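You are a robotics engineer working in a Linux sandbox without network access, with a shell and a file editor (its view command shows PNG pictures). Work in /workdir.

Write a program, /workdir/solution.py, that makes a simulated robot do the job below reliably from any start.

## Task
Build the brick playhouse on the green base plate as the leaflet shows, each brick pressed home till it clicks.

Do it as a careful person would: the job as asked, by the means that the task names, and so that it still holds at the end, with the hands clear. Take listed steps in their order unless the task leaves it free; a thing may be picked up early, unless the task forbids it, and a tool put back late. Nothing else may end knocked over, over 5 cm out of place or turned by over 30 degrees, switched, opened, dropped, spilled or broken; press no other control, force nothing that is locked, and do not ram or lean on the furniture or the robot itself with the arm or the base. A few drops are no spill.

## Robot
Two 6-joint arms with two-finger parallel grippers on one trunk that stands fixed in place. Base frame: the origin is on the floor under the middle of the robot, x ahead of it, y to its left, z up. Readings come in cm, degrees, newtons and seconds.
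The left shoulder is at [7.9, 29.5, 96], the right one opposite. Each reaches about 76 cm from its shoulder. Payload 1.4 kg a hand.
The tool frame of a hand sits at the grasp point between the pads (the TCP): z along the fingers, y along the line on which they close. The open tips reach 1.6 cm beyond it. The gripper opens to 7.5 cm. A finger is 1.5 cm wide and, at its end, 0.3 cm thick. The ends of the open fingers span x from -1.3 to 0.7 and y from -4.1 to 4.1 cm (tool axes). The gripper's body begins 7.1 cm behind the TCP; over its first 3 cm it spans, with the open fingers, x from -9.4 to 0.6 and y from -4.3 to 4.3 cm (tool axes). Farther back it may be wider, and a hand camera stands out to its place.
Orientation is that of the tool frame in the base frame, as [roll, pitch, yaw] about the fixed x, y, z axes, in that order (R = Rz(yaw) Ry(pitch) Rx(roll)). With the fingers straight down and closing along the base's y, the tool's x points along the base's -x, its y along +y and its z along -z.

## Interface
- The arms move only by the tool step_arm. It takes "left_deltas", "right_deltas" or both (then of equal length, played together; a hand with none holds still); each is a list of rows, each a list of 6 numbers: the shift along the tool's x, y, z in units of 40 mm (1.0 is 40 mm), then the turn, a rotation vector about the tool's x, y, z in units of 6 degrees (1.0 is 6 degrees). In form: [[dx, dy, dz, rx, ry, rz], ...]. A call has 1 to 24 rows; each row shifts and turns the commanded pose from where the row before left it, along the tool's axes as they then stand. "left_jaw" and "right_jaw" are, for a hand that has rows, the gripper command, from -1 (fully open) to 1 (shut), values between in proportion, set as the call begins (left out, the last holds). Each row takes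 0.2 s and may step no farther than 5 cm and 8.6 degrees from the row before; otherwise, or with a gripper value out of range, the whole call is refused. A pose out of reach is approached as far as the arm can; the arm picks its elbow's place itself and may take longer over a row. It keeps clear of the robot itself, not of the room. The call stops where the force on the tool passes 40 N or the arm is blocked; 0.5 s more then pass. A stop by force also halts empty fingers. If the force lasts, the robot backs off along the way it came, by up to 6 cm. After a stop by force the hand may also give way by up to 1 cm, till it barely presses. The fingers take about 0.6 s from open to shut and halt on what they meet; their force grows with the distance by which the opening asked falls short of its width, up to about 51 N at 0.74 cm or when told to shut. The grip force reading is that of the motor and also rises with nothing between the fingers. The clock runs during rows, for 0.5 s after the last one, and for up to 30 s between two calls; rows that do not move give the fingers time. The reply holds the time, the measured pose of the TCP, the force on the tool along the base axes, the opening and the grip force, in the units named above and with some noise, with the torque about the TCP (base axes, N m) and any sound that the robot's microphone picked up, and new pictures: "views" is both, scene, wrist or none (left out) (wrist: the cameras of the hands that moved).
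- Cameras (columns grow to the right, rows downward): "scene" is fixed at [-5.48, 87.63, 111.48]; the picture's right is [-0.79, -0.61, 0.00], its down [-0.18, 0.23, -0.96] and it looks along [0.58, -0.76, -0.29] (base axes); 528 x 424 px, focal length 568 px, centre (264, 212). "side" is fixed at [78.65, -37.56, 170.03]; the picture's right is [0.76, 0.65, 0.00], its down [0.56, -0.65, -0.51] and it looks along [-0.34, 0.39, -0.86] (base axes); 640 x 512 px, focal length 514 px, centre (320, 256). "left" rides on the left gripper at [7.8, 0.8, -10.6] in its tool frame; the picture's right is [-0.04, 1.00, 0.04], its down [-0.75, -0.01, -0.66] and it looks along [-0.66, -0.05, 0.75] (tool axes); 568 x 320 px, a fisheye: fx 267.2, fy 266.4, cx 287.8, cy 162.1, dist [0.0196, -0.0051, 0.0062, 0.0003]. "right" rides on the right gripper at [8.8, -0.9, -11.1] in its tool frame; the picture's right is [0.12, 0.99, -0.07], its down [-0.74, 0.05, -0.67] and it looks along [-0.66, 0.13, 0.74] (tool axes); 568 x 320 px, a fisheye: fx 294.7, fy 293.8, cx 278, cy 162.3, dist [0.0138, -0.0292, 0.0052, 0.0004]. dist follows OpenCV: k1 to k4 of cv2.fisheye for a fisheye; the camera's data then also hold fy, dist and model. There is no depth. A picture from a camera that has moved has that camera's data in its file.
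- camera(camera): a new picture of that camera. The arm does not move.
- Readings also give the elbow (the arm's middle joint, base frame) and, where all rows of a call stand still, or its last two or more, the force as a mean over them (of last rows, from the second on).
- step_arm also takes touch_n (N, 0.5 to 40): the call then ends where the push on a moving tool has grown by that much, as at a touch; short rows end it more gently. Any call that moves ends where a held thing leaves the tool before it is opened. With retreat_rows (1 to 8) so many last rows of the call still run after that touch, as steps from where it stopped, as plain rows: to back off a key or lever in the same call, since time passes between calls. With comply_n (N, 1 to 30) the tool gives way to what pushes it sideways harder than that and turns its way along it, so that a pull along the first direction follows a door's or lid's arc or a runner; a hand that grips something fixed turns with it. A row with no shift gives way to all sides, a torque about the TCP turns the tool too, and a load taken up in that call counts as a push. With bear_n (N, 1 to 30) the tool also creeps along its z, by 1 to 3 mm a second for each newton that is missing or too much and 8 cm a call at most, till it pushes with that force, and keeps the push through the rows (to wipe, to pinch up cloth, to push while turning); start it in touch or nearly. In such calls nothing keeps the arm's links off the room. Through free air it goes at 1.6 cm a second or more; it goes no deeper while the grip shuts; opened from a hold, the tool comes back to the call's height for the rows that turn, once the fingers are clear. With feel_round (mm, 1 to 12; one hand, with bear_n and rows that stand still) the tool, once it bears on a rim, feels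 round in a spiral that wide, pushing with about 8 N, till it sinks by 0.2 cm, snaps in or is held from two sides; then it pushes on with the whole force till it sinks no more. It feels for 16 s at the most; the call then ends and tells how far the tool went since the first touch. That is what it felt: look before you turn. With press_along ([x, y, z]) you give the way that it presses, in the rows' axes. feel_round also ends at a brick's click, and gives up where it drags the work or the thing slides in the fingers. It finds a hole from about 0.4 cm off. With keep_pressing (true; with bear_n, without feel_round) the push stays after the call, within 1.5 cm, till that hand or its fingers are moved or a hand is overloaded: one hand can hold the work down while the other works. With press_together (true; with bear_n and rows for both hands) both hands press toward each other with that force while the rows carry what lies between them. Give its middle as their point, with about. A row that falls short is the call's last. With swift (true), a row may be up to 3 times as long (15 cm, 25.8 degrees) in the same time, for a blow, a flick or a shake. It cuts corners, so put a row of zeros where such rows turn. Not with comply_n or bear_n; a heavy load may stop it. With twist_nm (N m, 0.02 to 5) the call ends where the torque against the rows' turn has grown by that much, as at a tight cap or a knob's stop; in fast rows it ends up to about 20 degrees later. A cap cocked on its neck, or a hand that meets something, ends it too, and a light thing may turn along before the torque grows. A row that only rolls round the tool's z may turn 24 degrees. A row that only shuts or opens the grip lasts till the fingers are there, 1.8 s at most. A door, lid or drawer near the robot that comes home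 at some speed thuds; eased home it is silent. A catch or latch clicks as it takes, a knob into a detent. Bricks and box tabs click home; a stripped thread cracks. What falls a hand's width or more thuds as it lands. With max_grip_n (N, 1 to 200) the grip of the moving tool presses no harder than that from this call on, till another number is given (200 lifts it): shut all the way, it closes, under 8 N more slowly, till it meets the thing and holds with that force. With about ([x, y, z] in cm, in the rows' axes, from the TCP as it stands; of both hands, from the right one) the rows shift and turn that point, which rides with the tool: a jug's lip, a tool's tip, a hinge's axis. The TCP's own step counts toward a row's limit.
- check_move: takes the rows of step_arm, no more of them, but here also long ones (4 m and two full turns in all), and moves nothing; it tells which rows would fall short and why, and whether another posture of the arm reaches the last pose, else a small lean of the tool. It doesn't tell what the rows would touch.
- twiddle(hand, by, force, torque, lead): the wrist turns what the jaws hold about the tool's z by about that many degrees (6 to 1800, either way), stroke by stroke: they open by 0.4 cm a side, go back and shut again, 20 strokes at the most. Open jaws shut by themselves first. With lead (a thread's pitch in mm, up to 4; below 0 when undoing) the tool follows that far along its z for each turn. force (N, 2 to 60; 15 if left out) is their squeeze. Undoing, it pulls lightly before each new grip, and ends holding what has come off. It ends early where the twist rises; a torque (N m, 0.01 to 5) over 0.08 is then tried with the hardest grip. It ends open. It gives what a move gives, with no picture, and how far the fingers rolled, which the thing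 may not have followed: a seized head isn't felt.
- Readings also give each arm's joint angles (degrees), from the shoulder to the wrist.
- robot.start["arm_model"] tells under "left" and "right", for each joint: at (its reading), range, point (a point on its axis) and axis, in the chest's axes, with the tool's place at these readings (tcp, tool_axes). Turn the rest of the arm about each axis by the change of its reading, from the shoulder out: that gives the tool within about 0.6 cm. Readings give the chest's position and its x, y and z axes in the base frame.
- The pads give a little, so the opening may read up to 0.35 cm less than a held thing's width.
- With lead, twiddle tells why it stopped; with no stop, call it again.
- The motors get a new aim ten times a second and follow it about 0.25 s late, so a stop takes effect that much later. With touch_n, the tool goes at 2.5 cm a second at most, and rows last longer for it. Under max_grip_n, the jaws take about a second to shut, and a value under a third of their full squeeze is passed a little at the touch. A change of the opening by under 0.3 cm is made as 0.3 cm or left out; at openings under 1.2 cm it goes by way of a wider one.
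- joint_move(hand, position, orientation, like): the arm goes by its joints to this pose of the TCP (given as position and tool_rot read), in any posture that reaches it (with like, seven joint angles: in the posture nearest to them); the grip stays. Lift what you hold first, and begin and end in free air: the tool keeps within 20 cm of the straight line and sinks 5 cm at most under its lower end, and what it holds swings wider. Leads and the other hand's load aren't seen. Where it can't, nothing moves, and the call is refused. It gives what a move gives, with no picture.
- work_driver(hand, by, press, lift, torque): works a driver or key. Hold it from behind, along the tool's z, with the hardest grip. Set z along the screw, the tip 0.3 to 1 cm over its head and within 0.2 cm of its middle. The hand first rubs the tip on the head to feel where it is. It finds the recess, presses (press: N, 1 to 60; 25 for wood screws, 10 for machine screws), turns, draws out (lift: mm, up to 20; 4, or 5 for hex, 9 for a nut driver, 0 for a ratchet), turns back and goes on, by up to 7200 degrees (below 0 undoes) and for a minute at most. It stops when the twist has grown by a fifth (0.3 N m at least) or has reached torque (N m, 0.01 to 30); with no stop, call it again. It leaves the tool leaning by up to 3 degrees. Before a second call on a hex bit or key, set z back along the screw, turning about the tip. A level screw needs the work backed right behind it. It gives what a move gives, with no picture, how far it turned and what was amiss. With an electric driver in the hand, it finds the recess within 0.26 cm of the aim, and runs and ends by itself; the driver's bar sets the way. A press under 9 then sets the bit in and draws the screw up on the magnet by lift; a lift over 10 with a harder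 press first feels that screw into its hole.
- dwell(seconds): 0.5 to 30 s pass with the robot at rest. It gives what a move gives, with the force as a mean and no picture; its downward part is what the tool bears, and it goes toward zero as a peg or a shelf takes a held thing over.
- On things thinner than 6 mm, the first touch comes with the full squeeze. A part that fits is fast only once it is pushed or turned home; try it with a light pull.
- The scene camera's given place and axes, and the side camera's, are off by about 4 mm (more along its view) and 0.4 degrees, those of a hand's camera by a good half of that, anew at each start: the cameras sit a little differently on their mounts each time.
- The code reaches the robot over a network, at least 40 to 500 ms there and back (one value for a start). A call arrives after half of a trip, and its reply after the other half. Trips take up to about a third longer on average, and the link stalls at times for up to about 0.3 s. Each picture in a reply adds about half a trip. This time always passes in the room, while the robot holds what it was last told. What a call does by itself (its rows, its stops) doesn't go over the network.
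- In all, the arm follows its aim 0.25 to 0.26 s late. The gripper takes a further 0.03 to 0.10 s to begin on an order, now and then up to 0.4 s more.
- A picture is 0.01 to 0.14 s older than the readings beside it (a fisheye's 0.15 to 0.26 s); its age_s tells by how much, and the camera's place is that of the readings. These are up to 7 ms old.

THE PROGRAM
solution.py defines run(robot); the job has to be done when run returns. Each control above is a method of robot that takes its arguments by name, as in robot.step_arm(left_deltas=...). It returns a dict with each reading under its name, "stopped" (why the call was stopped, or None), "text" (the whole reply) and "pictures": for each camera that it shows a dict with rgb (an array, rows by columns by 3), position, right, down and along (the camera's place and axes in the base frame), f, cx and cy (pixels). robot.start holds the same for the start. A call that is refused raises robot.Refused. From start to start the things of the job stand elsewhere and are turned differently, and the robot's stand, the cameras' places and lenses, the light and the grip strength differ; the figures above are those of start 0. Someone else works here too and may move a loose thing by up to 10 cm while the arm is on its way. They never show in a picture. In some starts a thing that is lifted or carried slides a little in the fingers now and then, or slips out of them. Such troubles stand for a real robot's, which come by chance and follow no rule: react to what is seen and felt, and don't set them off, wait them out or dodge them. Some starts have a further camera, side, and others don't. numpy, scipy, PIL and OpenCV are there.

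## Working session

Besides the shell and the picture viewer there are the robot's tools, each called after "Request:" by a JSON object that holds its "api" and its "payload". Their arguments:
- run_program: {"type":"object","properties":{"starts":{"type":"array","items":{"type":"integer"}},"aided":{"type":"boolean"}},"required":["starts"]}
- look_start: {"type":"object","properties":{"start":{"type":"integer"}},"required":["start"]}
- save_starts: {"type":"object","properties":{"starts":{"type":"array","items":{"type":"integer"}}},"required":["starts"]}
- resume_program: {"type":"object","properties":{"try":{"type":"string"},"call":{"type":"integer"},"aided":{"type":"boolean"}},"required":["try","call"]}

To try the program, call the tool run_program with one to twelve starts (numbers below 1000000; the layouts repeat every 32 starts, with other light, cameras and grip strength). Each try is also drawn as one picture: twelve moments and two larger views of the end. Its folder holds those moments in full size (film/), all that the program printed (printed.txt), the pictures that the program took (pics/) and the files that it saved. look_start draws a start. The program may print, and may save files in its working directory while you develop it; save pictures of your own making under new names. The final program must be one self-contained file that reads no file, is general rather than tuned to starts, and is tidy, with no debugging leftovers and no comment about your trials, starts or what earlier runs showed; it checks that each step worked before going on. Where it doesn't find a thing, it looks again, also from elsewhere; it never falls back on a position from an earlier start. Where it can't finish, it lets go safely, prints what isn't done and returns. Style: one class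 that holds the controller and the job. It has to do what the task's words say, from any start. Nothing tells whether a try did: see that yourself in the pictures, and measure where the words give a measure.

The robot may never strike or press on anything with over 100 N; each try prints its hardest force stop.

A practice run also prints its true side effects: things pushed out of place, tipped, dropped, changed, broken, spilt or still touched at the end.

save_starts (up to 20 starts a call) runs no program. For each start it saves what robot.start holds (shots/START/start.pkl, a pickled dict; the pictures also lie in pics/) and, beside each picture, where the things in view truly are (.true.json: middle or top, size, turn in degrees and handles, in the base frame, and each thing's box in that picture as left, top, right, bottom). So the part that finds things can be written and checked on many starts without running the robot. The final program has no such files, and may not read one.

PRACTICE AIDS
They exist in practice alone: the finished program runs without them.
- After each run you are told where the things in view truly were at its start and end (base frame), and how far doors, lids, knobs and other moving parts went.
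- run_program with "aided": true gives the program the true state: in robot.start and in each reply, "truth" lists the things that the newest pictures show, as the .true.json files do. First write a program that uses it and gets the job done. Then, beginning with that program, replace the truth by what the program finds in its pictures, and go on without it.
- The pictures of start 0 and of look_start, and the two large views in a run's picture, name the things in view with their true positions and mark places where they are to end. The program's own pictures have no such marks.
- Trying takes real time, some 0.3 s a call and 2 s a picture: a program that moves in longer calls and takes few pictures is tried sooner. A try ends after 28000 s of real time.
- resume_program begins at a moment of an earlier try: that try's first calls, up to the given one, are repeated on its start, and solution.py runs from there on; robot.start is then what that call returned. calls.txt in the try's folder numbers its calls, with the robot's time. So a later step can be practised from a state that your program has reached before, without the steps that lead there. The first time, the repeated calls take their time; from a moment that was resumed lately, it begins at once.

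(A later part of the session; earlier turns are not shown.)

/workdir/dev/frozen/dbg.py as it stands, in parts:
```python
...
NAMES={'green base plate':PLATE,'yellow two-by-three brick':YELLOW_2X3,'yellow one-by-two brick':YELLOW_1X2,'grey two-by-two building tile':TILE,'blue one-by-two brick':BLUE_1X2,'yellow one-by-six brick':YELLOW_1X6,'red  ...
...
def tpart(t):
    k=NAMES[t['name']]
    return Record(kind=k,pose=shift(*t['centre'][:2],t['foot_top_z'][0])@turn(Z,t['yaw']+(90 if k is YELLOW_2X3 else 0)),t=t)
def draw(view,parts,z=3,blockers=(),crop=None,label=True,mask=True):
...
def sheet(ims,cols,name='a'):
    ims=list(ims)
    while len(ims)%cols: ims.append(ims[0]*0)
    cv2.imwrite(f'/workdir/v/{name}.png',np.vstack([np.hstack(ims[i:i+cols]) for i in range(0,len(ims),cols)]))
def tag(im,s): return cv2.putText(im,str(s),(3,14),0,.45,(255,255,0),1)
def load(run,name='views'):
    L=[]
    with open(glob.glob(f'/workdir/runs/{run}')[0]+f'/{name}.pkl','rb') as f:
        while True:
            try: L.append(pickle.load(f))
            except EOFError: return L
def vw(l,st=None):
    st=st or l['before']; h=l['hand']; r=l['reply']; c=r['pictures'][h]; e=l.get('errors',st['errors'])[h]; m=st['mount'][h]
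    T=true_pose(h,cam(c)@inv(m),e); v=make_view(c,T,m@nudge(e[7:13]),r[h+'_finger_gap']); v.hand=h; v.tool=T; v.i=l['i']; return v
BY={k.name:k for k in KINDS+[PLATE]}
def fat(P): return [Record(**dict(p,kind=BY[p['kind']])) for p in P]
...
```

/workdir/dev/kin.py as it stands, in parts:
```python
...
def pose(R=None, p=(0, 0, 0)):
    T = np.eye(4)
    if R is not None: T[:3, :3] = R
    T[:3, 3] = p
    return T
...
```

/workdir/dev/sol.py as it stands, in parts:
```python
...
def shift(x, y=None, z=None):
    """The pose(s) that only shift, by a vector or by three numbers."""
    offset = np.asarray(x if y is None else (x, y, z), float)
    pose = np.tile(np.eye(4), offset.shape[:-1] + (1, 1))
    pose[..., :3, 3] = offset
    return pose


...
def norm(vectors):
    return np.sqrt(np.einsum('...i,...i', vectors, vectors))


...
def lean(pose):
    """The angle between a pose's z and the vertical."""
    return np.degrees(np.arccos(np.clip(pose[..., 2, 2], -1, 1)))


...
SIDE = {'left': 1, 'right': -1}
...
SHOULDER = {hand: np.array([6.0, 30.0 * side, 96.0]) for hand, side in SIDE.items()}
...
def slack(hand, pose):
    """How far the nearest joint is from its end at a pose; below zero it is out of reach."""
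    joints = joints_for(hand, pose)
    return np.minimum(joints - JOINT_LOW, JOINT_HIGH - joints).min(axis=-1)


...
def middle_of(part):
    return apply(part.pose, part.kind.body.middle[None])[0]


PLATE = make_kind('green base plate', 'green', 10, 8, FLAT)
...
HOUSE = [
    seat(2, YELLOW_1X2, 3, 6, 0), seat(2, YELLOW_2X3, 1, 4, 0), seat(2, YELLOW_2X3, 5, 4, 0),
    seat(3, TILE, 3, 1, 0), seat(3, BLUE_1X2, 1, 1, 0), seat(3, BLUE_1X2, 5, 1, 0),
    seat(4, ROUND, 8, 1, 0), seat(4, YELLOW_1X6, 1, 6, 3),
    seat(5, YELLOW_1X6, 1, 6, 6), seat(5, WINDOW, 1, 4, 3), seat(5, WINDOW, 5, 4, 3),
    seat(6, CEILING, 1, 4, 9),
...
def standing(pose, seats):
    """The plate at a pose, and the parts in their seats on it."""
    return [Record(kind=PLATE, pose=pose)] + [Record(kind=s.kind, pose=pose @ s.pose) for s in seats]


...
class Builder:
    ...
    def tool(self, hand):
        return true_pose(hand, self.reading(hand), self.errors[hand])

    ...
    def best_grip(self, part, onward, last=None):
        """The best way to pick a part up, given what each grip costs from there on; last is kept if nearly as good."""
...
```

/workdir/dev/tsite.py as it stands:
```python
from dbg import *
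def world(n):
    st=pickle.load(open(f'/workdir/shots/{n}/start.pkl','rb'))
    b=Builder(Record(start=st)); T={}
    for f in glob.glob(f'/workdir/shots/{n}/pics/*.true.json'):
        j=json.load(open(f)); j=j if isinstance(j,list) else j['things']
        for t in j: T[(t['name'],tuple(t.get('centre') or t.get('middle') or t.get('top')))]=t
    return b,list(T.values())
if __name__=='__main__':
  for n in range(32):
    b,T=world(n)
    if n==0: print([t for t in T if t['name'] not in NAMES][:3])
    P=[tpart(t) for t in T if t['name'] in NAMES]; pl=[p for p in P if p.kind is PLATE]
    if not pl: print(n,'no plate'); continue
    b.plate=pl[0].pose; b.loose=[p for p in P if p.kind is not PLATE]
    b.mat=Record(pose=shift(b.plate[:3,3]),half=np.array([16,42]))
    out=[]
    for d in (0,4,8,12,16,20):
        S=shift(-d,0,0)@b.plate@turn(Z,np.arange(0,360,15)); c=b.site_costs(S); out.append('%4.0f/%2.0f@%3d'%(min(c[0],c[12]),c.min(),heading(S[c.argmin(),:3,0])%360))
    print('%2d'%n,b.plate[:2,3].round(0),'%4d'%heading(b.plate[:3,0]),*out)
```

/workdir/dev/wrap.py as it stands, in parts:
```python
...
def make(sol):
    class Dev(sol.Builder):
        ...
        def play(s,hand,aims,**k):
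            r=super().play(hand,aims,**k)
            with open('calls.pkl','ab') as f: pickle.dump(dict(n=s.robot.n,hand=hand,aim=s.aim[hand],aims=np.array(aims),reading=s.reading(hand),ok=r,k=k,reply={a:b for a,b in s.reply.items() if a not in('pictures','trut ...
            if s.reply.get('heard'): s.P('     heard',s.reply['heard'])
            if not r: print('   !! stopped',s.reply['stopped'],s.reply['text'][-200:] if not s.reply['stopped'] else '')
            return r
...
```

Request:
{"api": "run_program", "payload": {"starts": [6,17,19,21,23,3], "aided": true}}

```text
start 6: the program ran to its end; ended at 980 s after 470 calls; force stops 0; side effects: none; picture: runs/022_start6/film.png
truly, at the start (base frame, cm): green base plate middle [65.6, -12.5, 76.1], turned -78.0 degrees; yellow two-by-three brick middle [64.6, 33.5, 76.5], turned -40.0 degrees; yellow two-by-three brick middle [62.9, 17.8, 76.8], turned 95.0 degrees; yellow one-by-two brick middle [54.9, 27.1, 76.8], turned -139.0 degrees; grey two-by-two building tile middle [57.8, -32.6, 75.9], turned 88.0 degrees; blue one-by-two brick middle [60.7, 30.8, 76.8], turned -67.0 degrees; blue one-by-two brick middle [43.5, -10.1, 76.8], turned -96.0 degrees; yellow one-by-six brick middle [40.9, -39.1, 76.8], turned -169.0 degrees; red round brick middle [58.1, -38.5, 76.8], turned -96.0 degrees; yellow one-by-six brick middle [48.2, -26.7, 76.8], turned -100.0 degrees; white one-by-two window frame middle [49.1, 19.2, 77.7], turned 48.0 degrees; white one-by-two window frame middle [51.9, -25.9, 77.7], turned -95.0 degrees; white three-by-six building plate middle [44.3, -1.2, 76.1], turned -169.0 degrees; yellow two-by-three brick middle [42.1, -27.3, 76.8], turned -33.0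 degrees; orange two-by-three sloped brick middle [63.0, -46.9, 76.8], turned 31.0 degrees; orange two-by-three sloped brick middle [44.6, -53.0, 76.3], turned -171.0 degrees
truly, at the end (base frame, cm): green base plate middle [51.8, -20.5, 76.1], turned -75.0 degrees; yellow two-by-three brick middle [64.6, 34.0, 76.4], turned -38.0 degrees; yellow two-by-three brick middle [49.1, -19.5, 77.4], turned -165.0 degrees; grey two-by-two building tile middle [55.3, -21.2, 76.5], turned 105.0 degrees; blue one-by-two brick middle [55.3, -17.9, 77.4], turned -75.0 degrees; blue one-by-two brick middle [56.9, -24.1, 77.4], turned -75.0 degrees; yellow one-by-six brick middle [48.3, -23.0, 79.3], turned -75.0 degrees; red round brick middle [53.3, -13.5, 77.4], turned 15.0 degrees; yellow one-by-six brick middle [62.6, -26.7, 76.4], turned 106.0 degrees; white one-by-two window frame middle [49.1, 19.2, 77.7], turned 48.0 degrees; white one-by-two window frame middle [45.0, -44.3, 77.7], turned -101.0 degrees; white three-by-six building plate middle [44.3, -1.2, 76.1], turned -169.0 degrees; yellow two-by-three brick middle [50.7, -25.7, 77.4], turned -165.0 degrees; orange two-by-three sloped brick middle [63.0, -46.9, 76.8], turned 31.0 degrees; orange two-by-three sloped brick middle [44.6, -53.1, 76.3], turned -172.0 degrees; orange two-by-three sloped brick middle [56.2, 20.9, 76.8], turned 0.0 degrees
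built 8

start 17: the program ran to its end; ended at 309 s after 120 calls; force stops 0; side effects: none; picture: runs/022_start17/film.png
truly, at the start (base frame, cm): green base plate middle [61.5, -1.2, 76.0], turned -93.0 degrees; yellow two-by-three brick middle [62.7, 36.0, 76.7], turned 96.0 degrees; yellow two-by-three brick middle [51.6, 10.2, 76.7], turned 155.0 degrees; yellow one-by-two brick middle [51.7, 44.8, 75.8], turned -54.0 degrees; grey two-by-two building tile middle [71.8, -32.5, 75.8], turned -23.0 degrees; blue one-by-two brick middle [43.1, 38.7, 76.7], turned 24.0 degrees; blue one-by-two brick middle [67.2, 9.9, 76.7], turned 32.0 degrees; yellow one-by-six brick middle [51.7, -41.4, 76.7], turned 52.0 degrees; red round brick middle [47.3, -22.4, 76.2], turned 131.0 degrees; yellow one-by-six brick middle [55.9, -17.5, 76.7], turned 122.0 degrees; white one-by-two window frame middle [39.2, 23.0, 75.4], turned -73.0 degrees; white one-by-two window frame middle [52.0, 4.3, 77.6], turned 177.0 degrees; white three-by-six building plate middle [57.6, 19.7, 76.0], turned 71.0 degrees; yellow two-by-three brick middle [49.3, -31.2, 76.6], turned -126.0 degrees; orange two-by-three sloped brick middle [65.5, -14.3, 76.7], turned 118.0 degrees; orange two-by-three sloped brick middle [63.2, -46.9, 75.8], turned 119.0 degrees
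truly, at the end (base frame, cm): green base plate middle [61.5, -1.2, 76.0], turned -93.0 degrees; yellow two-by-three brick middle [62.7, 36.0, 76.7], turned 96.0 degrees; yellow two-by-three brick middle [51.5, 35.3, 76.7], turned 170.0 degrees; yellow one-by-two brick middle [51.7, 44.8, 75.8], turned -54.0 degrees; grey two-by-two building tile middle [71.8, -32.5, 75.8], turned -23.0 degrees; blue one-by-two brick middle [43.1, 38.7, 76.7], turned 24.0 degrees; blue one-by-two brick middle [67.2, 9.9, 76.7], turned 32.0 degrees; yellow one-by-six brick middle [51.7, -41.4, 76.7], turned 52.0 degrees; red round brick middle [47.3, -22.4, 76.2], turned 131.0 degrees; yellow one-by-six brick middle [55.9, -17.5, 76.7], turned 122.0 degrees; white one-by-two window frame middle [39.2, 23.0, 75.4], turned -73.0 degrees; white one-by-two window frame middle [65.5, 21.4, 77.6], turned 178.0 degrees; white three-by-six building plate middle [57.6, 19.7, 76.0], turned 71.0 degrees; yellow two-by-three brick middle [49.3, -31.2, 76.6], turned -126.0 degrees; orange two-by-three sloped brick middle [65.5, -14.3, 76.7], turned 118.0 degrees; orange two-by-three sloped brick middle [63.2, -46.9, 75.8], turned 119.0 degrees
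built 0

start 19: the program ran to its end; ended at 1385 s after 661 calls; force stops 1, the hardest at 40 N; side effects: playhouse is still touched; picture: runs/022_start19/film.png
truly, at the start (base frame, cm): green base plate middle [40.8, 8.7, 75.0], turned 157.0 degrees; yellow two-by-three brick middle [55.3, 22.8, 75.6], turned 110.0 degrees; yellow two-by-three brick middle [48.3, 38.3, 75.6], turned -83.0 degrees; yellow one-by-two brick middle [29.0, 49.0, 75.6], turned -31.0 degrees; grey two-by-two building tile middle [53.9, -24.2, 74.7], turned 86.0 degrees; blue one-by-two brick middle [36.2, 44.9, 75.6], turned -109.0 degrees; blue one-by-two brick middle [36.1, 31.1, 75.6], turned -113.0 degrees; yellow one-by-six brick middle [32.7, -23.4, 74.3], turned 120.0 degrees; red round brick middle [30.5, 23.8, 75.6], turned -177.0 degrees; yellow one-by-six brick middle [39.9, -12.5, 75.6], turned 24.0 degrees; white one-by-two window frame middle [30.4, 39.8, 76.6], turned 106.0 degrees; white one-by-two window frame middle [26.6, 32.0, 74.3], turned -108.0 degrees; white three-by-six building plate middle [45.5, 27.5, 75.0], turned -133.0 degrees; yellow two-by-three brick middle [32.0, -13.9, 75.1], turned -53.0 degrees; orange two-by-three sloped brick middle [47.1, 48.3, 75.6], turned -28.0 degrees; orange two-by-three sloped brick middle [55.2, -4.0, 75.6], turned 113.0 degrees
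truly, at the end (base frame, cm): green base plate middle [19.4, 48.1, 90.2], turned -136.0 degrees; yellow two-by-three brick middle [24.9, 50.5, 95.8], turned 135.0 degrees; yellow two-by-three brick middle [24.4, 49.7, 88.7], turned -45.0 degrees; yellow one-by-two brick middle [23.6, 46.7, 90.5], turned 44.0 degrees; grey two-by-two building tile middle [18.2, 51.4, 89.6], turned 135.0 degrees; blue one-by-two brick middle [19.9, 54.2, 88.5], turned -136.0 degrees; blue one-by-two brick middle [16.0, 50.5, 92.0], turned -136.0 degrees; yellow one-by-six brick middle [25.1, 48.3, 93.7], turned -136.0 degrees; red round brick middle [13.7, 47.1, 94.7], turned -45.0 degrees; yellow one-by-six brick middle [24.4, 47.5, 92.1], turned 44.0 degrees; white one-by-two window frame middle [24.3, 52.0, 91.1], turned -136.0 degrees; white one-by-two window frame middle [20.5, 48.3, 94.6], turned 44.0 degrees; white three-by-six building plate middle [24.4, 49.9, 94.7], turned -136.0 degrees; yellow two-by-three brick middle [20.6, 46.0, 92.2], turned 135.0 degrees; orange two-by-three sloped brick middle [26.8, 52.3, 94.0], turned 44.0 degrees; orange two-by-three sloped brick middle [24.7, 50.3, 98.4], turned -136.0 degrees
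built 16

start 21: the program ran to its end; ended at 1290 s after 705 calls; force stops 0; side effects: none; picture: runs/022_start21/film.png
truly, at the start (base frame, cm): green base plate middle [37.7, -0.1, 75.9], turned 82.0 degrees; yellow two-by-three brick middle [53.4, 37.4, 76.5], turned 105.0 degrees; yellow two-by-three brick middle [42.5, 32.5, 76.5], turned 40.0 degrees; yellow one-by-two brick middle [47.6, 47.6, 75.6], turned 135.0 degrees; grey two-by-two building tile middle [51.4, -23.2, 75.7], turned -59.0 degrees; blue one-by-two brick middle [40.7, 47.0, 75.2], turned 19.0 degrees; blue one-by-two brick middle [29.7, 24.1, 75.6], turned 161.0 degrees; yellow one-by-six brick middle [37.1, -28.3, 76.5], turned 15.0 degrees; red round brick middle [42.5, -19.1, 76.5], turned 5.0 degrees; yellow one-by-six brick middle [34.6, -17.3, 76.5], turned -121.0 degrees; white one-by-two window frame middle [36.4, 29.0, 77.5], turned 29.0 degrees; white one-by-two window frame middle [28.6, 12.7, 76.6], turned 123.0 degrees; white three-by-six building plate middle [51.8, 8.2, 75.9], turned -9.0 degrees; yellow two-by-three brick middle [26.9, -20.3, 76.2], turned 29.0 degrees; orange two-by-three sloped brick middle [53.4, -11.4, 76.5], turned -176.0 degrees; orange two-by-three sloped brick middle [44.3, -34.1, 76.5], turned -101.0 degrees
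truly, at the end (base frame, cm): green base plate middle [37.4, 0.5, 75.9], turned 78.0 degrees; yellow two-by-three brick middle [34.7, -0.6, 83.6], turned 168.0 degrees; yellow two-by-three brick middle [34.1, -3.8, 77.2], turned -12.0 degrees; yellow one-by-two brick middle [33.1, -0.3, 77.2], turned 78.0 degrees; grey two-by-two building tile middle [40.2, -1.8, 76.3], turned 168.0 degrees; blue one-by-two brick middle [41.6, 1.2, 77.2], turned 78.0 degrees; blue one-by-two brick middle [40.3, -5.1, 77.2], turned 78.0 degrees; yellow one-by-six brick middle [33.1, -0.3, 79.1], turned 78.0 degrees; red round brick middle [41.8, 6.1, 77.2], turned -12.0 degrees; yellow one-by-six brick middle [33.1, -0.3, 81.0], turned -102.0 degrees; white one-by-two window frame middle [35.6, -4.1, 80.0], turned 78.0 degrees; white one-by-two window frame middle [36.9, 2.2, 80.0], turned 78.0 degrees; white three-by-six building plate middle [34.7, -0.6, 82.3], turned -102.0 degrees; yellow two-by-three brick middle [35.4, 2.5, 77.2], turned 168.0 degrees; orange two-by-three sloped brick middle [34.4, -2.2, 85.5], turned -102.0 degrees; orange two-by-three sloped brick middle [35.4, 2.5, 83.6], turned 78.0 degrees
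built 18

start 23: the program ran to its end; ended at 876 s after 441 calls; force stops 0; side effects: none; picture: runs/022_start23/film.png
truly, at the start (base frame, cm): green base plate middle [63.0, -10.2, 74.8], turned -162.0 degrees; yellow two-by-three brick middle [56.1, 26.0, 75.5], turned -118.0 degrees; yellow two-by-three brick middle [36.9, 28.6, 75.1], turned -10.0 degrees; yellow one-by-two brick middle [45.3, 38.1, 74.6], turned -25.0 degrees; grey two-by-two building tile middle [41.2, -41.4, 73.7], turned 93.0 degrees; blue one-by-two brick middle [50.7, 32.8, 75.1], turned 87.0 degrees; blue one-by-two brick middle [49.2, -9.3, 75.5], turned -134.0 degrees; yellow one-by-six brick middle [57.6, -59.4, 74.6], turned -19.0 degrees; red round brick middle [61.0, -34.0, 75.5], turned -37.0 degrees; yellow one-by-six brick middle [46.1, -27.3, 75.5], turned -160.0 degrees; white one-by-two window frame middle [54.6, 20.7, 76.4], turned 121.0 degrees; white one-by-two window frame middle [47.0, -1.0, 76.4], turned -156.0 degrees; white three-by-six building plate middle [40.4, -10.8, 74.7], turned 7.0 degrees; yellow two-by-three brick middle [48.6, -49.2, 75.5], turned 174.0 degrees; orange two-by-three sloped brick middle [64.9, -25.7, 75.5], turned -157.0 degrees; orange two-by-three sloped brick middle [62.2, -45.6, 75.5], turned -116.0 degrees
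truly, at the end (base frame, cm): green base plate middle [50.9, -22.1, 74.8], turned -86.0 degrees; yellow two-by-three brick middle [56.1, 26.0, 75.5], turned -118.0 degrees; yellow two-by-three brick middle [48.4, -20.7, 76.1], turned -176.0 degrees; yellow one-by-two brick middle [47.0, -24.0, 76.1], turned -86.0 degrees; grey two-by-two building tile middle [54.2, -23.5, 75.3], turned 94.0 degrees; blue one-by-two brick middle [54.8, -20.3, 76.1], turned -86.0 degrees; blue one-by-two brick middle [55.2, -26.7, 76.1], turned 94.0 degrees; yellow one-by-six brick middle [47.0, -24.0, 80.0], turned 94.0 degrees; red round brick middle [53.7, -15.5, 76.1], turned 94.0 degrees; yellow one-by-six brick middle [47.0, -24.0, 78.1], turned 94.0 degrees; white one-by-two window frame middle [54.6, 20.7, 76.4], turned 121.0 degrees; white one-by-two window frame middle [47.0, -1.0, 76.4], turned -156.0 degrees; white three-by-six building plate middle [40.4, -10.8, 74.7], turned 7.0 degrees; yellow two-by-three brick middle [48.8, -27.1, 76.1], turned -176.0 degrees; orange two-by-three sloped brick middle [64.9, -25.7, 75.5], turned -157.0 degrees; orange two-by-three sloped brick middle [62.2, -45.6, 75.5], turned -116.0 degrees
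built 9

start 3: the program ran to its end; ended at 578 s after 252 calls; force stops 0; side effects: the hand isn't clear of playhouse; picture: runs/022_start3/film.png
truly, at the start (base frame, cm): green base plate middle [44.7, -2.7, 74.4], turned -179.0 degrees; yellow two-by-three brick middle [21.0, 21.5, 74.7], turned 163.0 degrees; yellow two-by-three brick middle [37.5, 19.3, 75.1], turned 32.0 degrees; yellow one-by-two brick middle [36.5, 37.7, 74.2], turned -21.0 degrees; grey two-by-two building tile middle [44.1, -33.8, 74.2], turned 125.0 degrees; blue one-by-two brick middle [36.1, 28.3, 75.1], turned 62.0 degrees; blue one-by-two brick middle [28.5, -4.3, 75.1], turned 95.0 degrees; yellow one-by-six brick middle [21.1, -44.2, 75.1], turned -133.0 degrees; red round brick middle [27.8, 2.4, 75.1], turned -170.0 degrees; yellow one-by-six brick middle [30.3, -26.2, 75.1], turned 72.0 degrees; white one-by-two window frame middle [21.7, 31.8, 75.1], turned 96.0 degrees; white one-by-two window frame middle [22.6, -22.4, 76.0], turned -36.0 degrees; white three-by-six building plate middle [24.9, -14.3, 74.4], turned 27.0 degrees; yellow two-by-three brick middle [32.3, -59.6, 74.2], turned -52.0 degrees; orange two-by-three sloped brick middle [43.6, -25.2, 75.1], turned -35.0 degrees; orange two-by-three sloped brick middle [18.1, -35.9, 74.6], turned 86.0 degrees
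truly, at the end (base frame, cm): green base plate middle [43.8, -2.2, 74.4], turned -179.0 degrees; yellow two-by-three brick middle [20.9, 21.5, 74.7], turned 163.0 degrees; yellow two-by-three brick middle [45.3, 0.2, 75.7], turned 91.0 degrees; yellow one-by-two brick middle [42.1, 1.7, 75.7], turned -179.0 degrees; grey two-by-two building tile middle [42.2, -5.5, 74.9], turned -89.0 degrees; blue one-by-two brick middle [45.4, -6.2, 75.7], turned 1.0 degrees; blue one-by-two brick middle [39.0, -6.3, 75.7], turned 1.0 degrees; yellow one-by-six brick middle [21.1, -44.2, 75.1], turned -133.0 degrees; red round brick middle [50.2, -5.4, 75.7], turned -179.0 degrees; yellow one-by-six brick middle [42.1, 1.7, 77.6], turned 1.0 degrees; white one-by-two window frame middle [21.7, 31.8, 75.1], turned 96.0 degrees; white one-by-two window frame middle [22.6, -22.4, 76.0], turned -36.0 degrees; white three-by-six building plate middle [24.9, -14.3, 74.4], turned 27.0 degrees; yellow two-by-three brick middle [38.9, 0.1, 75.7], turned 91.0 degrees; orange two-by-three sloped brick middle [43.6, -25.2, 75.1], turned -35.0 degrees; orange two-by-three sloped brick middle [18.0, -35.9, 74.6], turned 86.0 degrees
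built 8
```

```bash
cd /workdir; cat > sm <<'E'
#!/usr/bin/env python3
"""sm runglob: one line per seat"""
import sys,glob,re
for d in sorted(glob.glob(f'/workdir/runs/{sys.argv[1]}')):
    try: T=open(d+'/log.txt').read()
    except OSError: continue
    print('##',d.split('/')[-1],*re.findall(r'survey (\{.*\})',T)); out=[]
    for blk in re.split(r'(?m)^(?=\[\d+\|\d+\] ===)',T)[1:]:
        m=re.match(r'\[(\d+)\|(\d+)\] === (\d+)',blk); s=''; tr=[]
        for l in blk.split('\n'):
            for k,c in (('] pick','p'),('put down','D'),('seat [','.'),('engaged','E'),('heard click','c'),('heard pop','!'),('slid','S'),('stopped','#'),('thud','T')):
                if k in l: s+=c
            if 'trying again' in l or 'EXC' in l: s+='?'; tr.append(l.split(': ',1)[-1].replace('; trying again',''))
            if 'HOME' in l and int(l.split()[-1])>1: s+='h%s'%l.split()[-1]
        out.append(f'{m[3]}@{m[1]}:{s}'+(' <'+'|'.join(dict.fromkeys(tr))[:170]+'>' if tr else ''))
    print('  '.join(out)); print(T.strip().split('\n')[-1])
E
chmod +x sm; ./sm '022*'; ls -la --time-style=+%H:%M runs/022*/state.pkl runs/022*/log.txt | awk '{print $6,$7}'
```

```text
## 022_start17 {'grey tile': 1, 'white window': -1}
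0@70:pDpDpDp?p?p?p?p?? <there is no way to grip the white 3x6 plate|EXC KeyboardInterrupt()>
[120|35] END built 0 t 308.5 cpu 21 MB 269
## 022_start19 {}
0@49:  0@49:p.....cE  1@70:p..cE  2@94:p...cE  3@114:p....Eh7  4@143:p?p..............cE <the blue 1x2 brick is not where it was>  5@179:p..cE  6@199:p..cE  7@219:p..cE  8@238:pDpDp..cE  9@290:p..cE  10@314:pDpDpDpDp?pDp..cE <the pictures of the white window do not agree>  11@450:p...Ec#h16  12@486:p...Ech7  13@510:p...Ec  14@531:p.....Ech5  15@558:p....Eh21  16@605:p...?? <the base plate is not where it was|EXC LookupError('the base plate is not to be seen')>
[661|182] END built 16 t 1385.2 cpu 88 MB 416
## 022_start21 {}
0@39:  0@39:p....cE  1@59:p.....cE  2@80:p....cE  3@105:pDpDpDpDpDpDpDpDpDpDpDpDpDpDp......Ech6  4@371:p...cE  5@391:pDp....cE  6@431:p..cE  7@450:p....cE  8@474:p..cE  9@492:p..cE  10@510:p.......cE  11@532:p..Ech11  12@566:p..cE  13@585:p....Ec  14@606:p...Ech5  15@630:p........cE  16@653:p?p...cE <the orange slope is not where it was>  17@682:p..cE
[705|191] END built 18 t 1289.9 cpu 95 MB 386
## 022_start23 {'blue 1x2 brick': -1}
0@65:pDpDpD##?S##?##?S <the right arm was stopped: stopped in row 3 (right hand): the held thing left the tool; the commanded pose is now the measured one>  0@170:pDp...cE  1@212:p..cE  2@235:pDp...cE  3@273:p....Ech6  4@303:p..cE  5@323:pDp.......cE  6@367:p..cE  7@389:p...cE  8@409:p...E?##?##?##?##?? <the base plate is not where it was|the left arm was stopped: out of reach|EXC KeyboardInterrupt()>
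[441|114] END built 9 t 876.0 cpu 45 MB 353
## 022_start3 {'yellow 2x3 brick': -1}
0@60:  0@60:p...cE  1@83:p...cE  2@109:p..cE  3@127:p.....Ech7  4@156:p......cE  5@178:p...cE!h7  6@207:p..cE  7@227:p..cE  8@244:p##?p##?p##?p##?p##?? <the right arm was stopped: out of reach|EXC KeyboardInterrupt()>
[252|80] END built 8 t 577.6 cpu 55 MB 465
## 022_start6 {}
0@45:pDp?pD?pDS <there is no way to grip the yellow 1x6 brick|the base plate has been moved>  0@110:pDp..cE  1@155:p.....Ec  2@174:pDp..cE  3@212:p..Ech6  4@238:p.....cE  5@260:pDp..cE  6@299:p...Ech6  7@331:pDp....cE  8@379:p?pDp?p?pDp?p?? <the yellow 1x6 brick is not where it was|there is no way to grip the yellow 1x6 brick|the fingers did not close on the yellow 1x6 brick as they should|EXC KeyboardInterru>
[470|121] END built 8 t 980.1 cpu 68 MB 343
21:58 runs/022_start17/log.txt
21:56 runs/022_start17/state.pkl
22:27 runs/022_start19/log.txt
21:55 runs/022_start19/state.pkl
22:27 runs/022_start21/log.txt
21:56 runs/022_start21/state.pkl
22:15 runs/022_start23/log.txt
21:57 runs/022_start23/state.pkl
22:08 runs/022_start3/log.txt
21:55 runs/022_start3/state.pkl
22:17 runs/022_start6/log.txt
21:55 runs/022_start6/state.pkl
```

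```bash
cd /workdir; ./lg 022_start17 "xx" | head -24 | cut -c1-150; ./lg 022_start23 "xx" | sed -n '3,40p' | cut -c1-170 | grep -v "held sc"
```

```text
[70|26] survey {'grey tile': 1, 'white window': -1} [.72 .73 .78 .78] mat [15.91 41.65]
[70|26] === 0 step 1 t 209.2 cpu 15 min 2.8
[70|26] site [61.33 -1.12] -92 -> [51.3 14.5] -83 [961.34 965.63 49.38] 5
[70|26] pick yellow 2x3 brick [51.29 10.06 76.81] lean 0 sc .95
[79|27] grip left sc .93 slant 0 miss [-.03 -.03 -.27] {'left': -.13}
[82|28] held sc .82 [-.14 -.02 .04 .01 -.13 -.01] gap 4.68
[82|28] put down [51.45 35.41 75.84] lean 0 tip 0
[84|29] held sc .76 [ .01 -. -.02 .01 -.01 -. ] gap 4.68
[88|29] pick dark grey 2x2 brick [46.62 2.62 76.68] lean 1 sc .78
[95|30] grip left sc .85 slant 0 miss [-.02 .02 -.11] {'left': -.13}
[98|31] held sc .75 [ .11 -.06 -.02 -.01 .15 .01] gap 3.07
[98|31] put down [45.07 34.24 75.84] lean 0 tip 0
[101|32] held sc .75 [ .02 . -.02 -.01 .1 .01] gap 3.07
[105|32] pick white window [51.96 4.11 77.72] lean 0 sc .94
[111|33] grip left sc .93 slant 33 miss [-.09 .02 .06] {'left': -.13}
[114|34] held sc .75 [ .7 -.03 .17 -.01 15.65 .02] gap 1.49
[114|34] put down [66.21 21.61 75.84] lean 0 tip 0
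[116|35] held sc .75 [-.05 -.01 . -. .2 -. ] gap 1.49
[120|35] pick white 3x6 plate [57.49 19.58 76.07] lean 0 sc .95
step 1: there is no way to grip the white 3x6 plate; trying again
[120|35] pick white 3x6 plate [57.49 19.58 76.07] lean 0 sc .95
step 1: there is no way to grip the white 3x6 plate; trying again
[120|35] pick white 3x6 plate [57.49 19.58 76.07] lean 0 sc .95
step 1: there is no way to grip the white 3x6 plate; trying again
[65|27] site [63.42 -9.82] 18 -> [ 51.97 -22.47] 94 [351.62 630.5 40.33] 2
[65|27] pick yellow 1x6 brick [ 45.72 -27.37 74.9 ] lean 0 sc .91
[74|28] grip right sc .91 slant 0 miss [.08 .08 .04] {'right': -.06}
[77|29] put down [ 50.15 -38.7 74.28] lean 0 tip 0
[84|30] pick dark grey 2x2 brick [ 49.13 -15.39 75.17] lean 0 sc .85
[90|31] grip right sc .89 slant 0 miss [-.09 .01 -.1 ] {'right': -.06}
[93|32] put down [ 55.78 -40.28 74.28] lean 0 tip 0
[99|33] pick blue 1x2 brick [49.25 -9.05 74.99] lean 0 sc .88
[104|34] grip right sc .90 slant 0 miss [.11 .16 .2 ] {'right': -.06}
[107|35] put down [ 46.04 -35.35 74.26] lean 0 tip 0
 !! stopped  3 (right hand): the held thing left the tool;=M 
step 1: the right arm was stopped:  3 (right hand): the held thing left the tool;=M; trying again
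[133|39] slid [ 62.8 -10.02] 18
 !! stopped  3 (right hand): the held thing left the tool;=M 
step 1: the right arm was stopped:  3 (right hand): the held thing left the tool;=M; trying again
 !! stopped  3 (right hand): the held thing left the tool;=M 
step 1: the right arm was stopped:  3 (right hand): the held thing left the tool;=M; trying again
[170|43] slid [ 51.68 -21.69] 94
[170|43] === 0 yellow 1x2 brick t 344.1 cpu 21 min 6.1
[170|43] pick yellow 1x2 brick [45.17 37.59 74.38] lean 0 sc .78
[179|44] grip left sc .79 slant 0 miss [ .03 -.03 .12] {'right': -.06, 'left': .11}
[182|45] put down [42.98 5.04 74.32] lean 0 tip 0
[188|46] pick yellow 1x2 brick [42.98 5.04 75.28] lean 0 sc .80
[197|47] grip right sc .89 slant 0 miss [-.08 .09 -.12] {'right': -.06, 'left': .11}
[202|49] seat [-.19 .07 2.41] aside [-.24 .2 ] rot [ .2 -.1 -. ] Fz .5
[206|50] seat [.12 .1 .31] aside [-.07 -.12] rot [ .7 -.4 -.5] Fz 4.3
```

View /workdir/runs/022_start17/film.png

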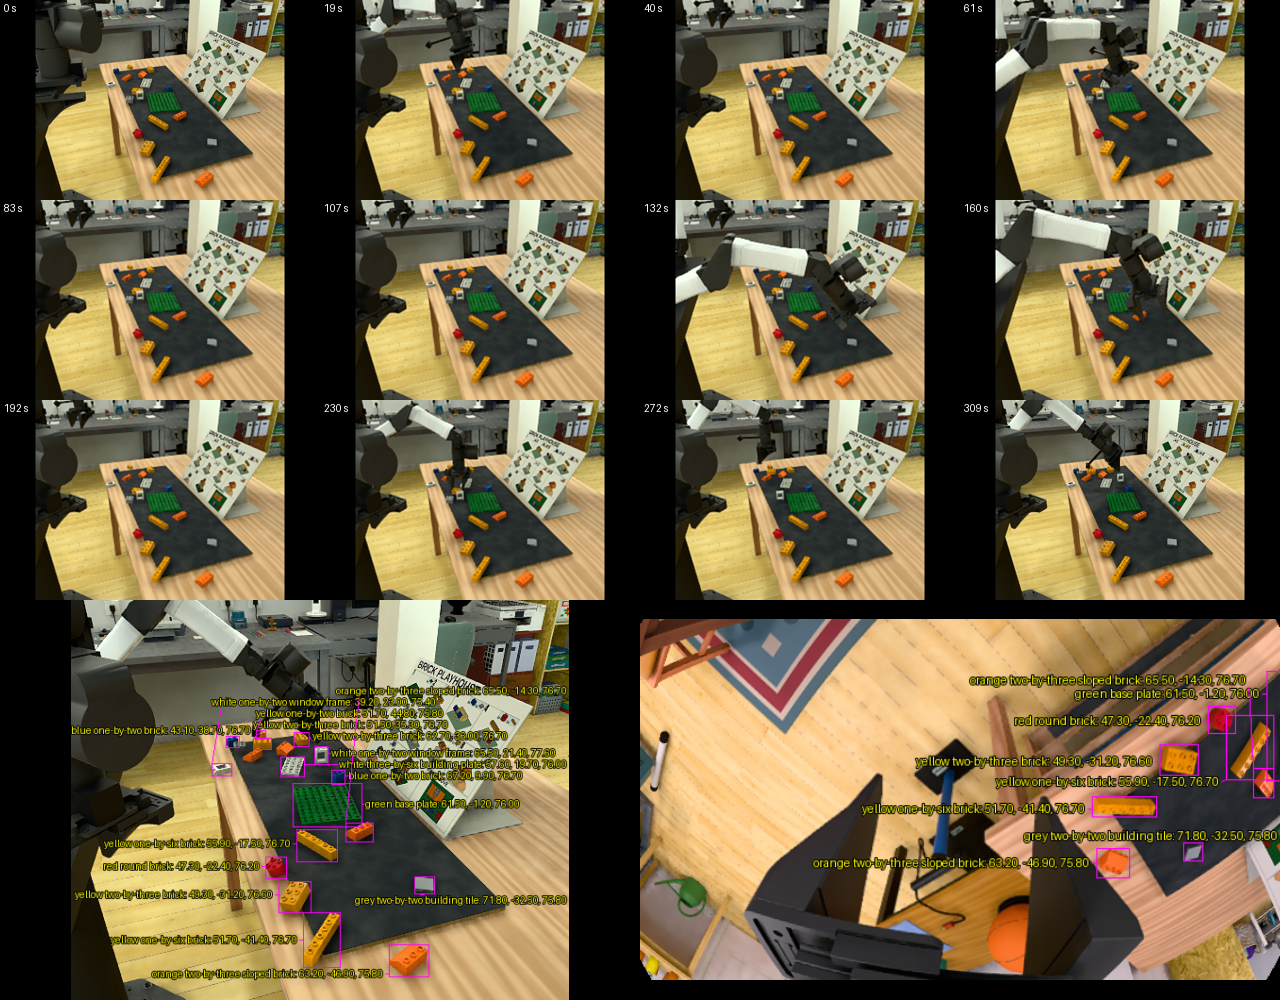

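```bash
cd /workdir/dev; cat > cl <<'E'
#!/usr/bin/env python3
"""cl run from to: calls"""
from dbg import *
for c in load(sys.argv[1],'calls'):
    if int(sys.argv[2])<=c['n']<=int(sys.argv[3]):
        h=c['hand']; r=c['reply']; a=c['aims'][-1] if len(c['aims']) else c['aim']
        print(c['n'],h[0],len(c['aims']),c['reading'][:3,3].round(1),'lag',(a-c['reading'])[:3,3].round(1),'sl %d'%(180-lean(a)),'gap',r[h+'_finger_gap'],'F',np.round(r[h+'_wrist_force']),'slack %.0f'%slack(h,c['aims'] if len(c['aims']) else a).min(),{k:round(v,2) for k,v in c['k'].items() if k=='gap' and v is not None} or '',r.get('heard') or '',(r['stopped'] or r['text'][:int(sys.argv[4]) if len(sys.argv)>4 else 60]) if not c['ok'] else '')
E
chmod +x cl; ./cl 022_start23 112 170 | tr -s ' ' | sed 's/np.float64//' | cut -c1-150 | grep -E "gap'|stopped| 8 \[| 2 \["
```

```text
112 r 0 [ 46.1 -35.2 76.9] lag [ 0. 0. -0.] sl 2 gap 4.77 F [-2. 1. 1.] slack 38 {'gap': (4.8)} 
114 r 9 [ 58.5 -11.1 79.4] lag [0.3 0. 0.1] sl 21 gap 6.08 F [ 9. 4. -2.] slack 14 {'gap': 6.05} 
118 r 2 [ 58.6 -11.2 76.9] lag [-0.7 -0.4 -1.4] sl 18 gap 6.08 F [-3. -0. 4.] slack 15 
119 r 0 [ 58.6 -11.2 76.9] lag [-0.7 -0.4 -1.4] sl 18 gap 5.63 F [-0. 0. 2.] slack 16 {'gap': 4.72} 
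120 r 8 [ 58. -12.8 77.5] lag [ -5.7 -14.1 -0.8] sl 17 gap 4.77 F [-1. 0. -1.] slack 24 stopped in row 3 (right hand): the held thing left the tool; t
121 r 5 [ 58.8 -11.4 79.6] lag [-0. 0.3 0.1] sl 21 gap 6.08 F [-11. -4. 1.] slack 13 {'gap': 6.05} 
128 r 2 [ 58.2 -11.2 76.9] lag [-0.5 0. -0.8] sl 19 gap 6.08 F [3. 2. 2.] slack 17 
129 r 0 [ 58.2 -11.1 77.2] lag [-0.5 0. -1.1] sl 19 gap 4.77 F [-2. -1. 2.] slack 18 {'gap': 4.72} 
130 r 0 [ 58.1 -11.2 77.1] lag [-0.4 0. -1. ] sl 19 gap 5.15 F [-0. -0. -0.] slack 18 {'gap': 5.19} 
132 r 3 [ 58.4 -11.7 85.3] lag [0.3 0. 0.5] sl 21 gap 7.46 F [10. 3. -0.] slack 5 {'gap': 7.5} 
134 r 3 [ 58.2 -11.4 79.6] lag [0.3 0.2 0.1] sl 21 gap 6.08 F [ 1. 0. -0.] slack 10 {'gap': 6.05} 
141 r 2 [ 58.2 -11.1 76.9] lag [-0.5 -0.2 -0.9] sl 19 gap 6.05 F [-10. -4. 2.] slack 18 
142 r 0 [ 58.2 -11.1 76.9] lag [-0.6 -0.2 -0.9] sl 19 gap 5.63 F [-0. -0. 1.] slack 19 {'gap': 4.72} 
143 r 8 [ 57.5 -12.5 77. ] lag [ -5.2 -14.4 -0. ] sl 18 gap 4.77 F [-0. 0. -0.] slack 24 stopped in row 3 (right hand): the held thing left the tool; 
144 r 4 [ 58.6 -11.2 80. ] lag [-0.2 0.2 -0.4] sl 21 gap 6.05 F [-2. -2. 1.] slack 15 {'gap': 6.05} 
153 r 2 [ 58. -11.1 76.9] lag [-0.9 -0.2 -1.3] sl 18 gap 6.05 F [-6. -2. 4.] slack 20 
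154 r 0 [ 58.1 -11.2 76.9] lag [-1. -0.1 -1.3] sl 18 gap 5.63 F [2. 1. 2.] slack 21 {'gap': 4.72} 
155 r 8 [ 58.2 -12. 77.3] lag [ -5.9 -14.9 -0.4] sl 18 gap 4.77 F [-0. -0. 0.] slack 24 stopped in row 3 (right hand): the held thing left the tool; t
156 r 8 [ 55.2 -12.5 79.2] lag [0.2 0.3 0.3] sl 11 gap 6.05 F [3. 2. 1.] slack 1 {'gap': 6.05} 
164 r 2 [ 55.2 -12.5 76.7] lag [-0.3 -0.1 -0.8] sl 10 gap 6.05 F [-3. -2. 2.] slack 11 
165 r 0 [ 55.2 -12.6 76.8] lag [-0.4 -0. -0.8] sl 10 gap 5.63 F [-1. -0. 2.] slack 12 {'gap': 4.72} 
166 r 8 [ 52.4 -29.5 76.8] lag [ 0.1 -0.3 0. ] sl 8 gap 5.63 F [ 2. 1. -1.] slack 21 
167 r 0 [ 52.4 -29.7 76.7] lag [ 0.2 -0.1 0.1] sl 8 gap 6.05 F [ 1. 0. -1.] slack 24 {'gap': 6.05} 
169 r 15 [ 51.7 -23.1 86.8] lag [ 0. 0.1 -0.1] sl 1 gap 7.49 F [ 5. 1. -0.] slack 5 {'gap': 7.5} 
```

```bash
cd /workdir/dev; cat > t1.py <<'E'
from dbg import *
from tsite import world
for n in (0,32,64,3,35,67):
    b,T=world(n); print(n,[ (t['centre'],t['yaw']) for t in T if 'round' in t['name'] or 'tile' in t['name']])
rng=np.random.default_rng(0)
for n in range(32):
    b,T=world(n); P=[tpart(t) for t in T if t['name'] in NAMES]; pl=[p for p in P if p.kind is PLATE]
    if not pl: print(n,'no plate'); continue
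    b.mat=Record(pose=shift(pl[0].pose[:3,3]),half=np.array([30,70])); out=[]
    for p in P:
        if p.kind is PLATE or min(norm((middle_of(p)-SHOULDER[h])[:2]) for h in SIDE)<47 and middle_of(p)[0]>24: continue
        c=[]
        for e in (-2.5,0,2.5):
            for h in SIDE: b.errors[h][1]=e
            c.append(min(b.best_grip(p,dict.fromkeys(SIDE,0)).cost,99))
        if max(c)>50: out.append('%s %s %s'%(p.kind.name[-9:],middle_of(p)[:2].round(),np.round(c)))
    if out: print(n,*out)
E
python t1.py
```

```text
0 [([58.7, -17.5, 75.2], 94.0), ([56.9, -32.8, 75.2], 162.0)]
32 [([58.7, -17.5, 75.2], 94.0), ([56.9, -32.8, 75.2], 162.0)]
64 [([58.7, -17.5, 75.2], 94.0), ([56.9, -32.8, 75.2], 162.0)]
3 [([44.1, -33.8, 74.2], 125.0), ([27.8, 2.4, 75.1], -170.0)]
35 [([44.1, -33.8, 74.2], 125.0), ([27.8, 2.4, 75.1], -170.0)]
67 [([44.1, -33.8, 74.2], 125.0), ([27.8, 2.4, 75.1], -170.0)]
3 nge slope [ 18. -36.] [99 99 99]
17 grey tile [ 72. -32.] [99 99 99] 1x2 brick [67. 10.] [99.  5.  3.] 3x6 plate [58. 20.] [99.  1.  0.] nge slope [ 66. -14.] [99 99 99]
22 nge slope [64. 38.] [99 99 99]
23 nge slope [ 62. -46.] [99 99 99]
28 1x2 brick [67.  5.] [99 99 99]
29 1x6 brick [ 66. -31.] [99 99 99] 3x6 plate [55. 14.] [99.  0.  0.]
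```

```bash
cd /workdir/dev; ./cl 022_start3 244 247 330| tr -s ' ' | sed 's/np.float64//'; ./cl 022_start23 424 435 330| tr -s ' ' | sed 's/np.float64//'; ../lg 022_start23 | tail -22 | head -10
```

```text
244 r 0 [41. 2.4 82.8] lag [0.3 0.3 0.5] sl 2 gap 2.27 F [ 1. 1. -2.] slack 13 
246 r 26 [ 20.8 -46.4 80. ] lag [ 0. -0.1 0.2] sl 2 gap 3.36 F [ 1. -0. -0.] slack 16 {'gap': (3.4)} 
247 r 0 [ 20.8 -46.5 80. ] lag [-0. 0. 0.2] sl 2 gap 3.36 F [ 2. -1. -1.] slack 24 
424 r 1 [ 47. -25.8 82.4] lag [ 0. -0.1 -0.6] sl 33 gap 1.47 F [ 0. -0. 1.] slack 19 
425 r 10 [ 47. -26. 81.4] lag [-0.5 -0.4 -1.5] sl 31 gap 1.47 F [-1. 0. 5.] slack 19 
426 r 1 [ 46.9 -26.1 80.9] lag [-3.3 -2.2 -5. ] sl 26 gap 1.47 F [ 1. 0. 18.] slack 20 
427 r 1 [ 47. -26. 81.2] lag [-0. -0.1 -0.3] sl 32 gap 1.47 F [ 2. 0. -0.] slack 20 
428 r 0 [ 46.9 -25.9 81.2] lag [ 0.1 -0.2 -0.3] sl 32 gap 2.27 F [1. 1. 0.] slack 20 {'gap': (2.3)} 
429 r 1 [ 46.8 -25.8 85.7] lag [ 0.1 -0.1 0.1] sl 32 gap 2.27 F [ 0. -1. -1.] slack 19 
430 r 0 [ 46.8 -25.8 85.6] lag [ 0.1 -0.1 0.1] sl 32 gap 2.27 F [0. 0. 0.] slack 19 
432 r 15 [ 24.2 -50. 101.5] lag [-0.1 0.1 -0.3] sl 1 gap 2.27 F [0. 0. 0.] slack 2 
433 l 21 [30.3 12.1 97.6] lag [-0. -0.1 0.1] sl 2 gap 7.46 F [-1. 1. -0.] slack -0 {'gap': 7.5} 
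434 l 0 [30.3 12.1 97.6] lag [-0. -0.1 0.1] sl 2 gap 7.46 F [0. 0. 2.] slack 5 
435 l 1 [36.6 -1.5 93. ] lag [ 10.6 -22.4 -8.4] sl 1 gap 0.0 F [ 2. -2. 1.] slack -16 {'gap': 0} time: 869.5
left_position: [36.58, -1.51, 92.95]
left_tool_rot: [178.9, -0.1, 177.8]
left_wrist_force: [1.9, -2.1, 1.3]
left_moment: [0.03, 0.03, -0.01]
left_finger_gap: 0.0
left_gripper_force: 38.6
left_joint angles: [42.4, 51.7, 0.0, 41.6, 87.5, 90.8, 40.2]
left_elbow: [22.8, 14.71, 112.4]
left hand out of reach, approached as
chest axes: [[1.0, .0, .0], [.0, 1.0, .0], [.0, .0, 1.0]]
step 5: the left arm was stopped: out of reach; trying again
 !! stopped None .0]
right_elbow: [10.09, -34.39, 122.1]
left joints allow a turn about the tool's z of: [.0, -70.0]
chest position: [-.02, .0, 95.99]
chest axes: [[1.0, .0, .0], [.0, 1.0, .0], [.0, .0, 1.0]]
step 5: the left arm was stopped: out of reach; trying again
 !! stopped None .0]
right_elbow: [10.09, -34.39, 122.1]
```

```bash
cd /workdir/dev; sed -i "s/(r\['stopped'\] or r\['text'\]\[:int(sys.argv\[4\]) if len(sys.argv)>4 else 60\])/(r['stopped'] or re.findall('.*out of reach.*',r['text']))/" cl; sed -i "s/s.reply\['text'\]\[-200:\] if not/sol.re.findall('.*out of reach.*',s.reply['text']) if not/" wrap.py; ./cl 022_start3 248 249 | tr -s ' ' | sed 's/np.float64//'; cat > pv <<'E'
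#!/usr/bin/env python3
"""pv run:i,j,k ... [z=1] [raw]: pictures with the model as it was before"""
from dbg import *
ims=[]; z=[float(a[2:]) for a in sys.argv if a.startswith('z=')]; z=z[0] if z else .75; crop=[eval(a[2:]) for a in sys.argv if a.startswith('c=')]; crop=crop[0] if crop else None
for a in sys.argv[1:]:
    if ':' not in a: continue
    r,idx=a.split(':'); L=load(r)
    for i in eval('[%s]'%idx):
        l=L[i]; v=vw(l); st=L[i+1]['before'] if 'after' in sys.argv and i+1<len(L) else l['before']; P=[]
        if 'raw' not in sys.argv and l['plate'] is not None:
            P=standing(l['plate'],HOUSE[:st['built']])*('house' in sys.argv)+fat(st['loose'])+([Record(kind=BY[st['held']['kind']],pose=v.tool@st['held']['pose'])] if st['held'] else [])
        ims.append(tag(draw(v,P,z,crop=crop,mask=False),f"{r.split('start')[1]}:{i} c{l['call']} {l['hand'][0]} st{l['studs']}"))
sheet(ims,min(len(ims),max(1,1300//ims[0].shape[1])))
E
chmod +x pv; ../lg 022_start23 | grep -B3 "not where" | head -4; ../lg 022_start19 xx| tail -32 | cut -c1-120; ./pv 022_start23:112 022_start19:163,164,165,166,167,169,170,171 raw
```

```text
248 r 1 [ 20.6 -45.8 78.9] lag [-0.2 0.4 -0.2] sl 3 gap 3.36 F [ 2. -1. 1.] slack 18 {'gap': (3.4)} ["right hand out of reach, approached as far as the arm can: row 2 (row 2: the arm would meet the robot's body; short by 0.4 cm and 0.0 degrees)"]
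249 r 2 [ 20.5 -45.6 78.9] lag [-0.1 0.3 1.3] sl 3 gap 3.36 F [ 1. 0. -0.] slack 20 {'gap': (3.4)} ["right hand out of reach, approached as far as the arm can: row 1 (row 1: the arm would meet the robot's body; short by 1.3 cm and 0.0 degrees)"]
[425|107] seat [-.03 .08 .26] aside [.06 .02] rot [-. -.3 -.3] Fz 4.8
[426|108] seat [-.05 .13 -.06] aside [.55 .01] rot [ .1 .2 -.3] Fz 17.6
[426|108] engaged [] slant 33
step 5: the base plate is not where it was; trying again
[550|154] seat [ .09 -.05 -.12] aside [.12 .02] rot [-. -.3 .2] Fz 21.8
[550|154] engaged [] slant 0
[556|155] heard click
[558|156] HOME ['click'] 5
[558|156] === 15 orange slope t 1136.8 cpu 77 min 27.6
[558|156] pick orange slope [ 46.81 -29.67 75.48] lean 0 sc .85
[564|157] grip right sc .88 slant 0 miss [.1 .04 .08] {'left': -.44, 'right': -.39}
[567|158] held sc .76 [-. -.01 .06 . .51 -. ] gap 4.67
[570|159] held sc .75 [ .06 -. -.02 . 3.6 -.01] gap 4.67
[570|159] seat [ .35 -.26 2.32] aside [.26 .12] rot [ .6 3.7 -. ] Fz .0
[572|160] held sc .75 [-.01 . .02 . .02 -. ] gap 4.67
[572|160] seat [-.05 .14 1.31] aside [-.27 -.1 ] rot [-.3 .6 -.3] Fz -.2
[580|161] held sc .75 [-.02 . .03 . -.01 -. ] gap 4.67
[580|161] seat [-. .01 .29] aside [ .02 -.01] rot [-. -.2 .2] Fz 3.9
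[581|162] held sc .75 [ .01 . . .01 -.01 -.01] gap 4.67
[581|162] seat [-.03 .01 .05] aside [ .19 -.02] rot [-.7 -.6 .1] Fz 18.6
[581|162] engaged [] slant 6
[605|166] HOME ['click'] 21
[605|166] === 16 orange slope t 1228.3 cpu 80 min 29.9
[605|166] pick orange slope [54.77 -3.75 75.92] lean 0 sc .85
[619|167] grip left sc .84 slant 33 miss [-.01 .03 -.19] {'left': -.44, 'right': -.39}
[622|168] held sc .76 [ .03 -.01 -.01 -. -.15 . ] gap 4.67
[624|169] held sc .75 [-.02 -. .02 -. .06 . ] gap 4.67
[624|169] seat [ .03 -.11 3.35] aside [-.57 -.12] rot [.4 .3 1.2] Fz .3
[626|170] held sc .75 [ .07 -. -.02 -. 2.21 .01] gap 4.67
[626|170] seat [ . -.03 .27] aside [ .11 -.02] rot [-.2 1.9 .2] Fz 3.8
[627|171] held sc .75 [-. . -.01 -. -.03 . ] gap 4.67
[627|171] seat [ .01 -.03 .27] aside [ .1 -.02] rot [.3 .9 .5] Fz 2.2
[628|172] held sc .75 [-. -.01 -.02 -. -.02 . ] gap 4.67
step 8: the base plate is not where it was; trying again
EXC LookupError('the base plate is not to be seen')
[661|182] END built 16 t 1385.2 cpu 88 MB 416
```

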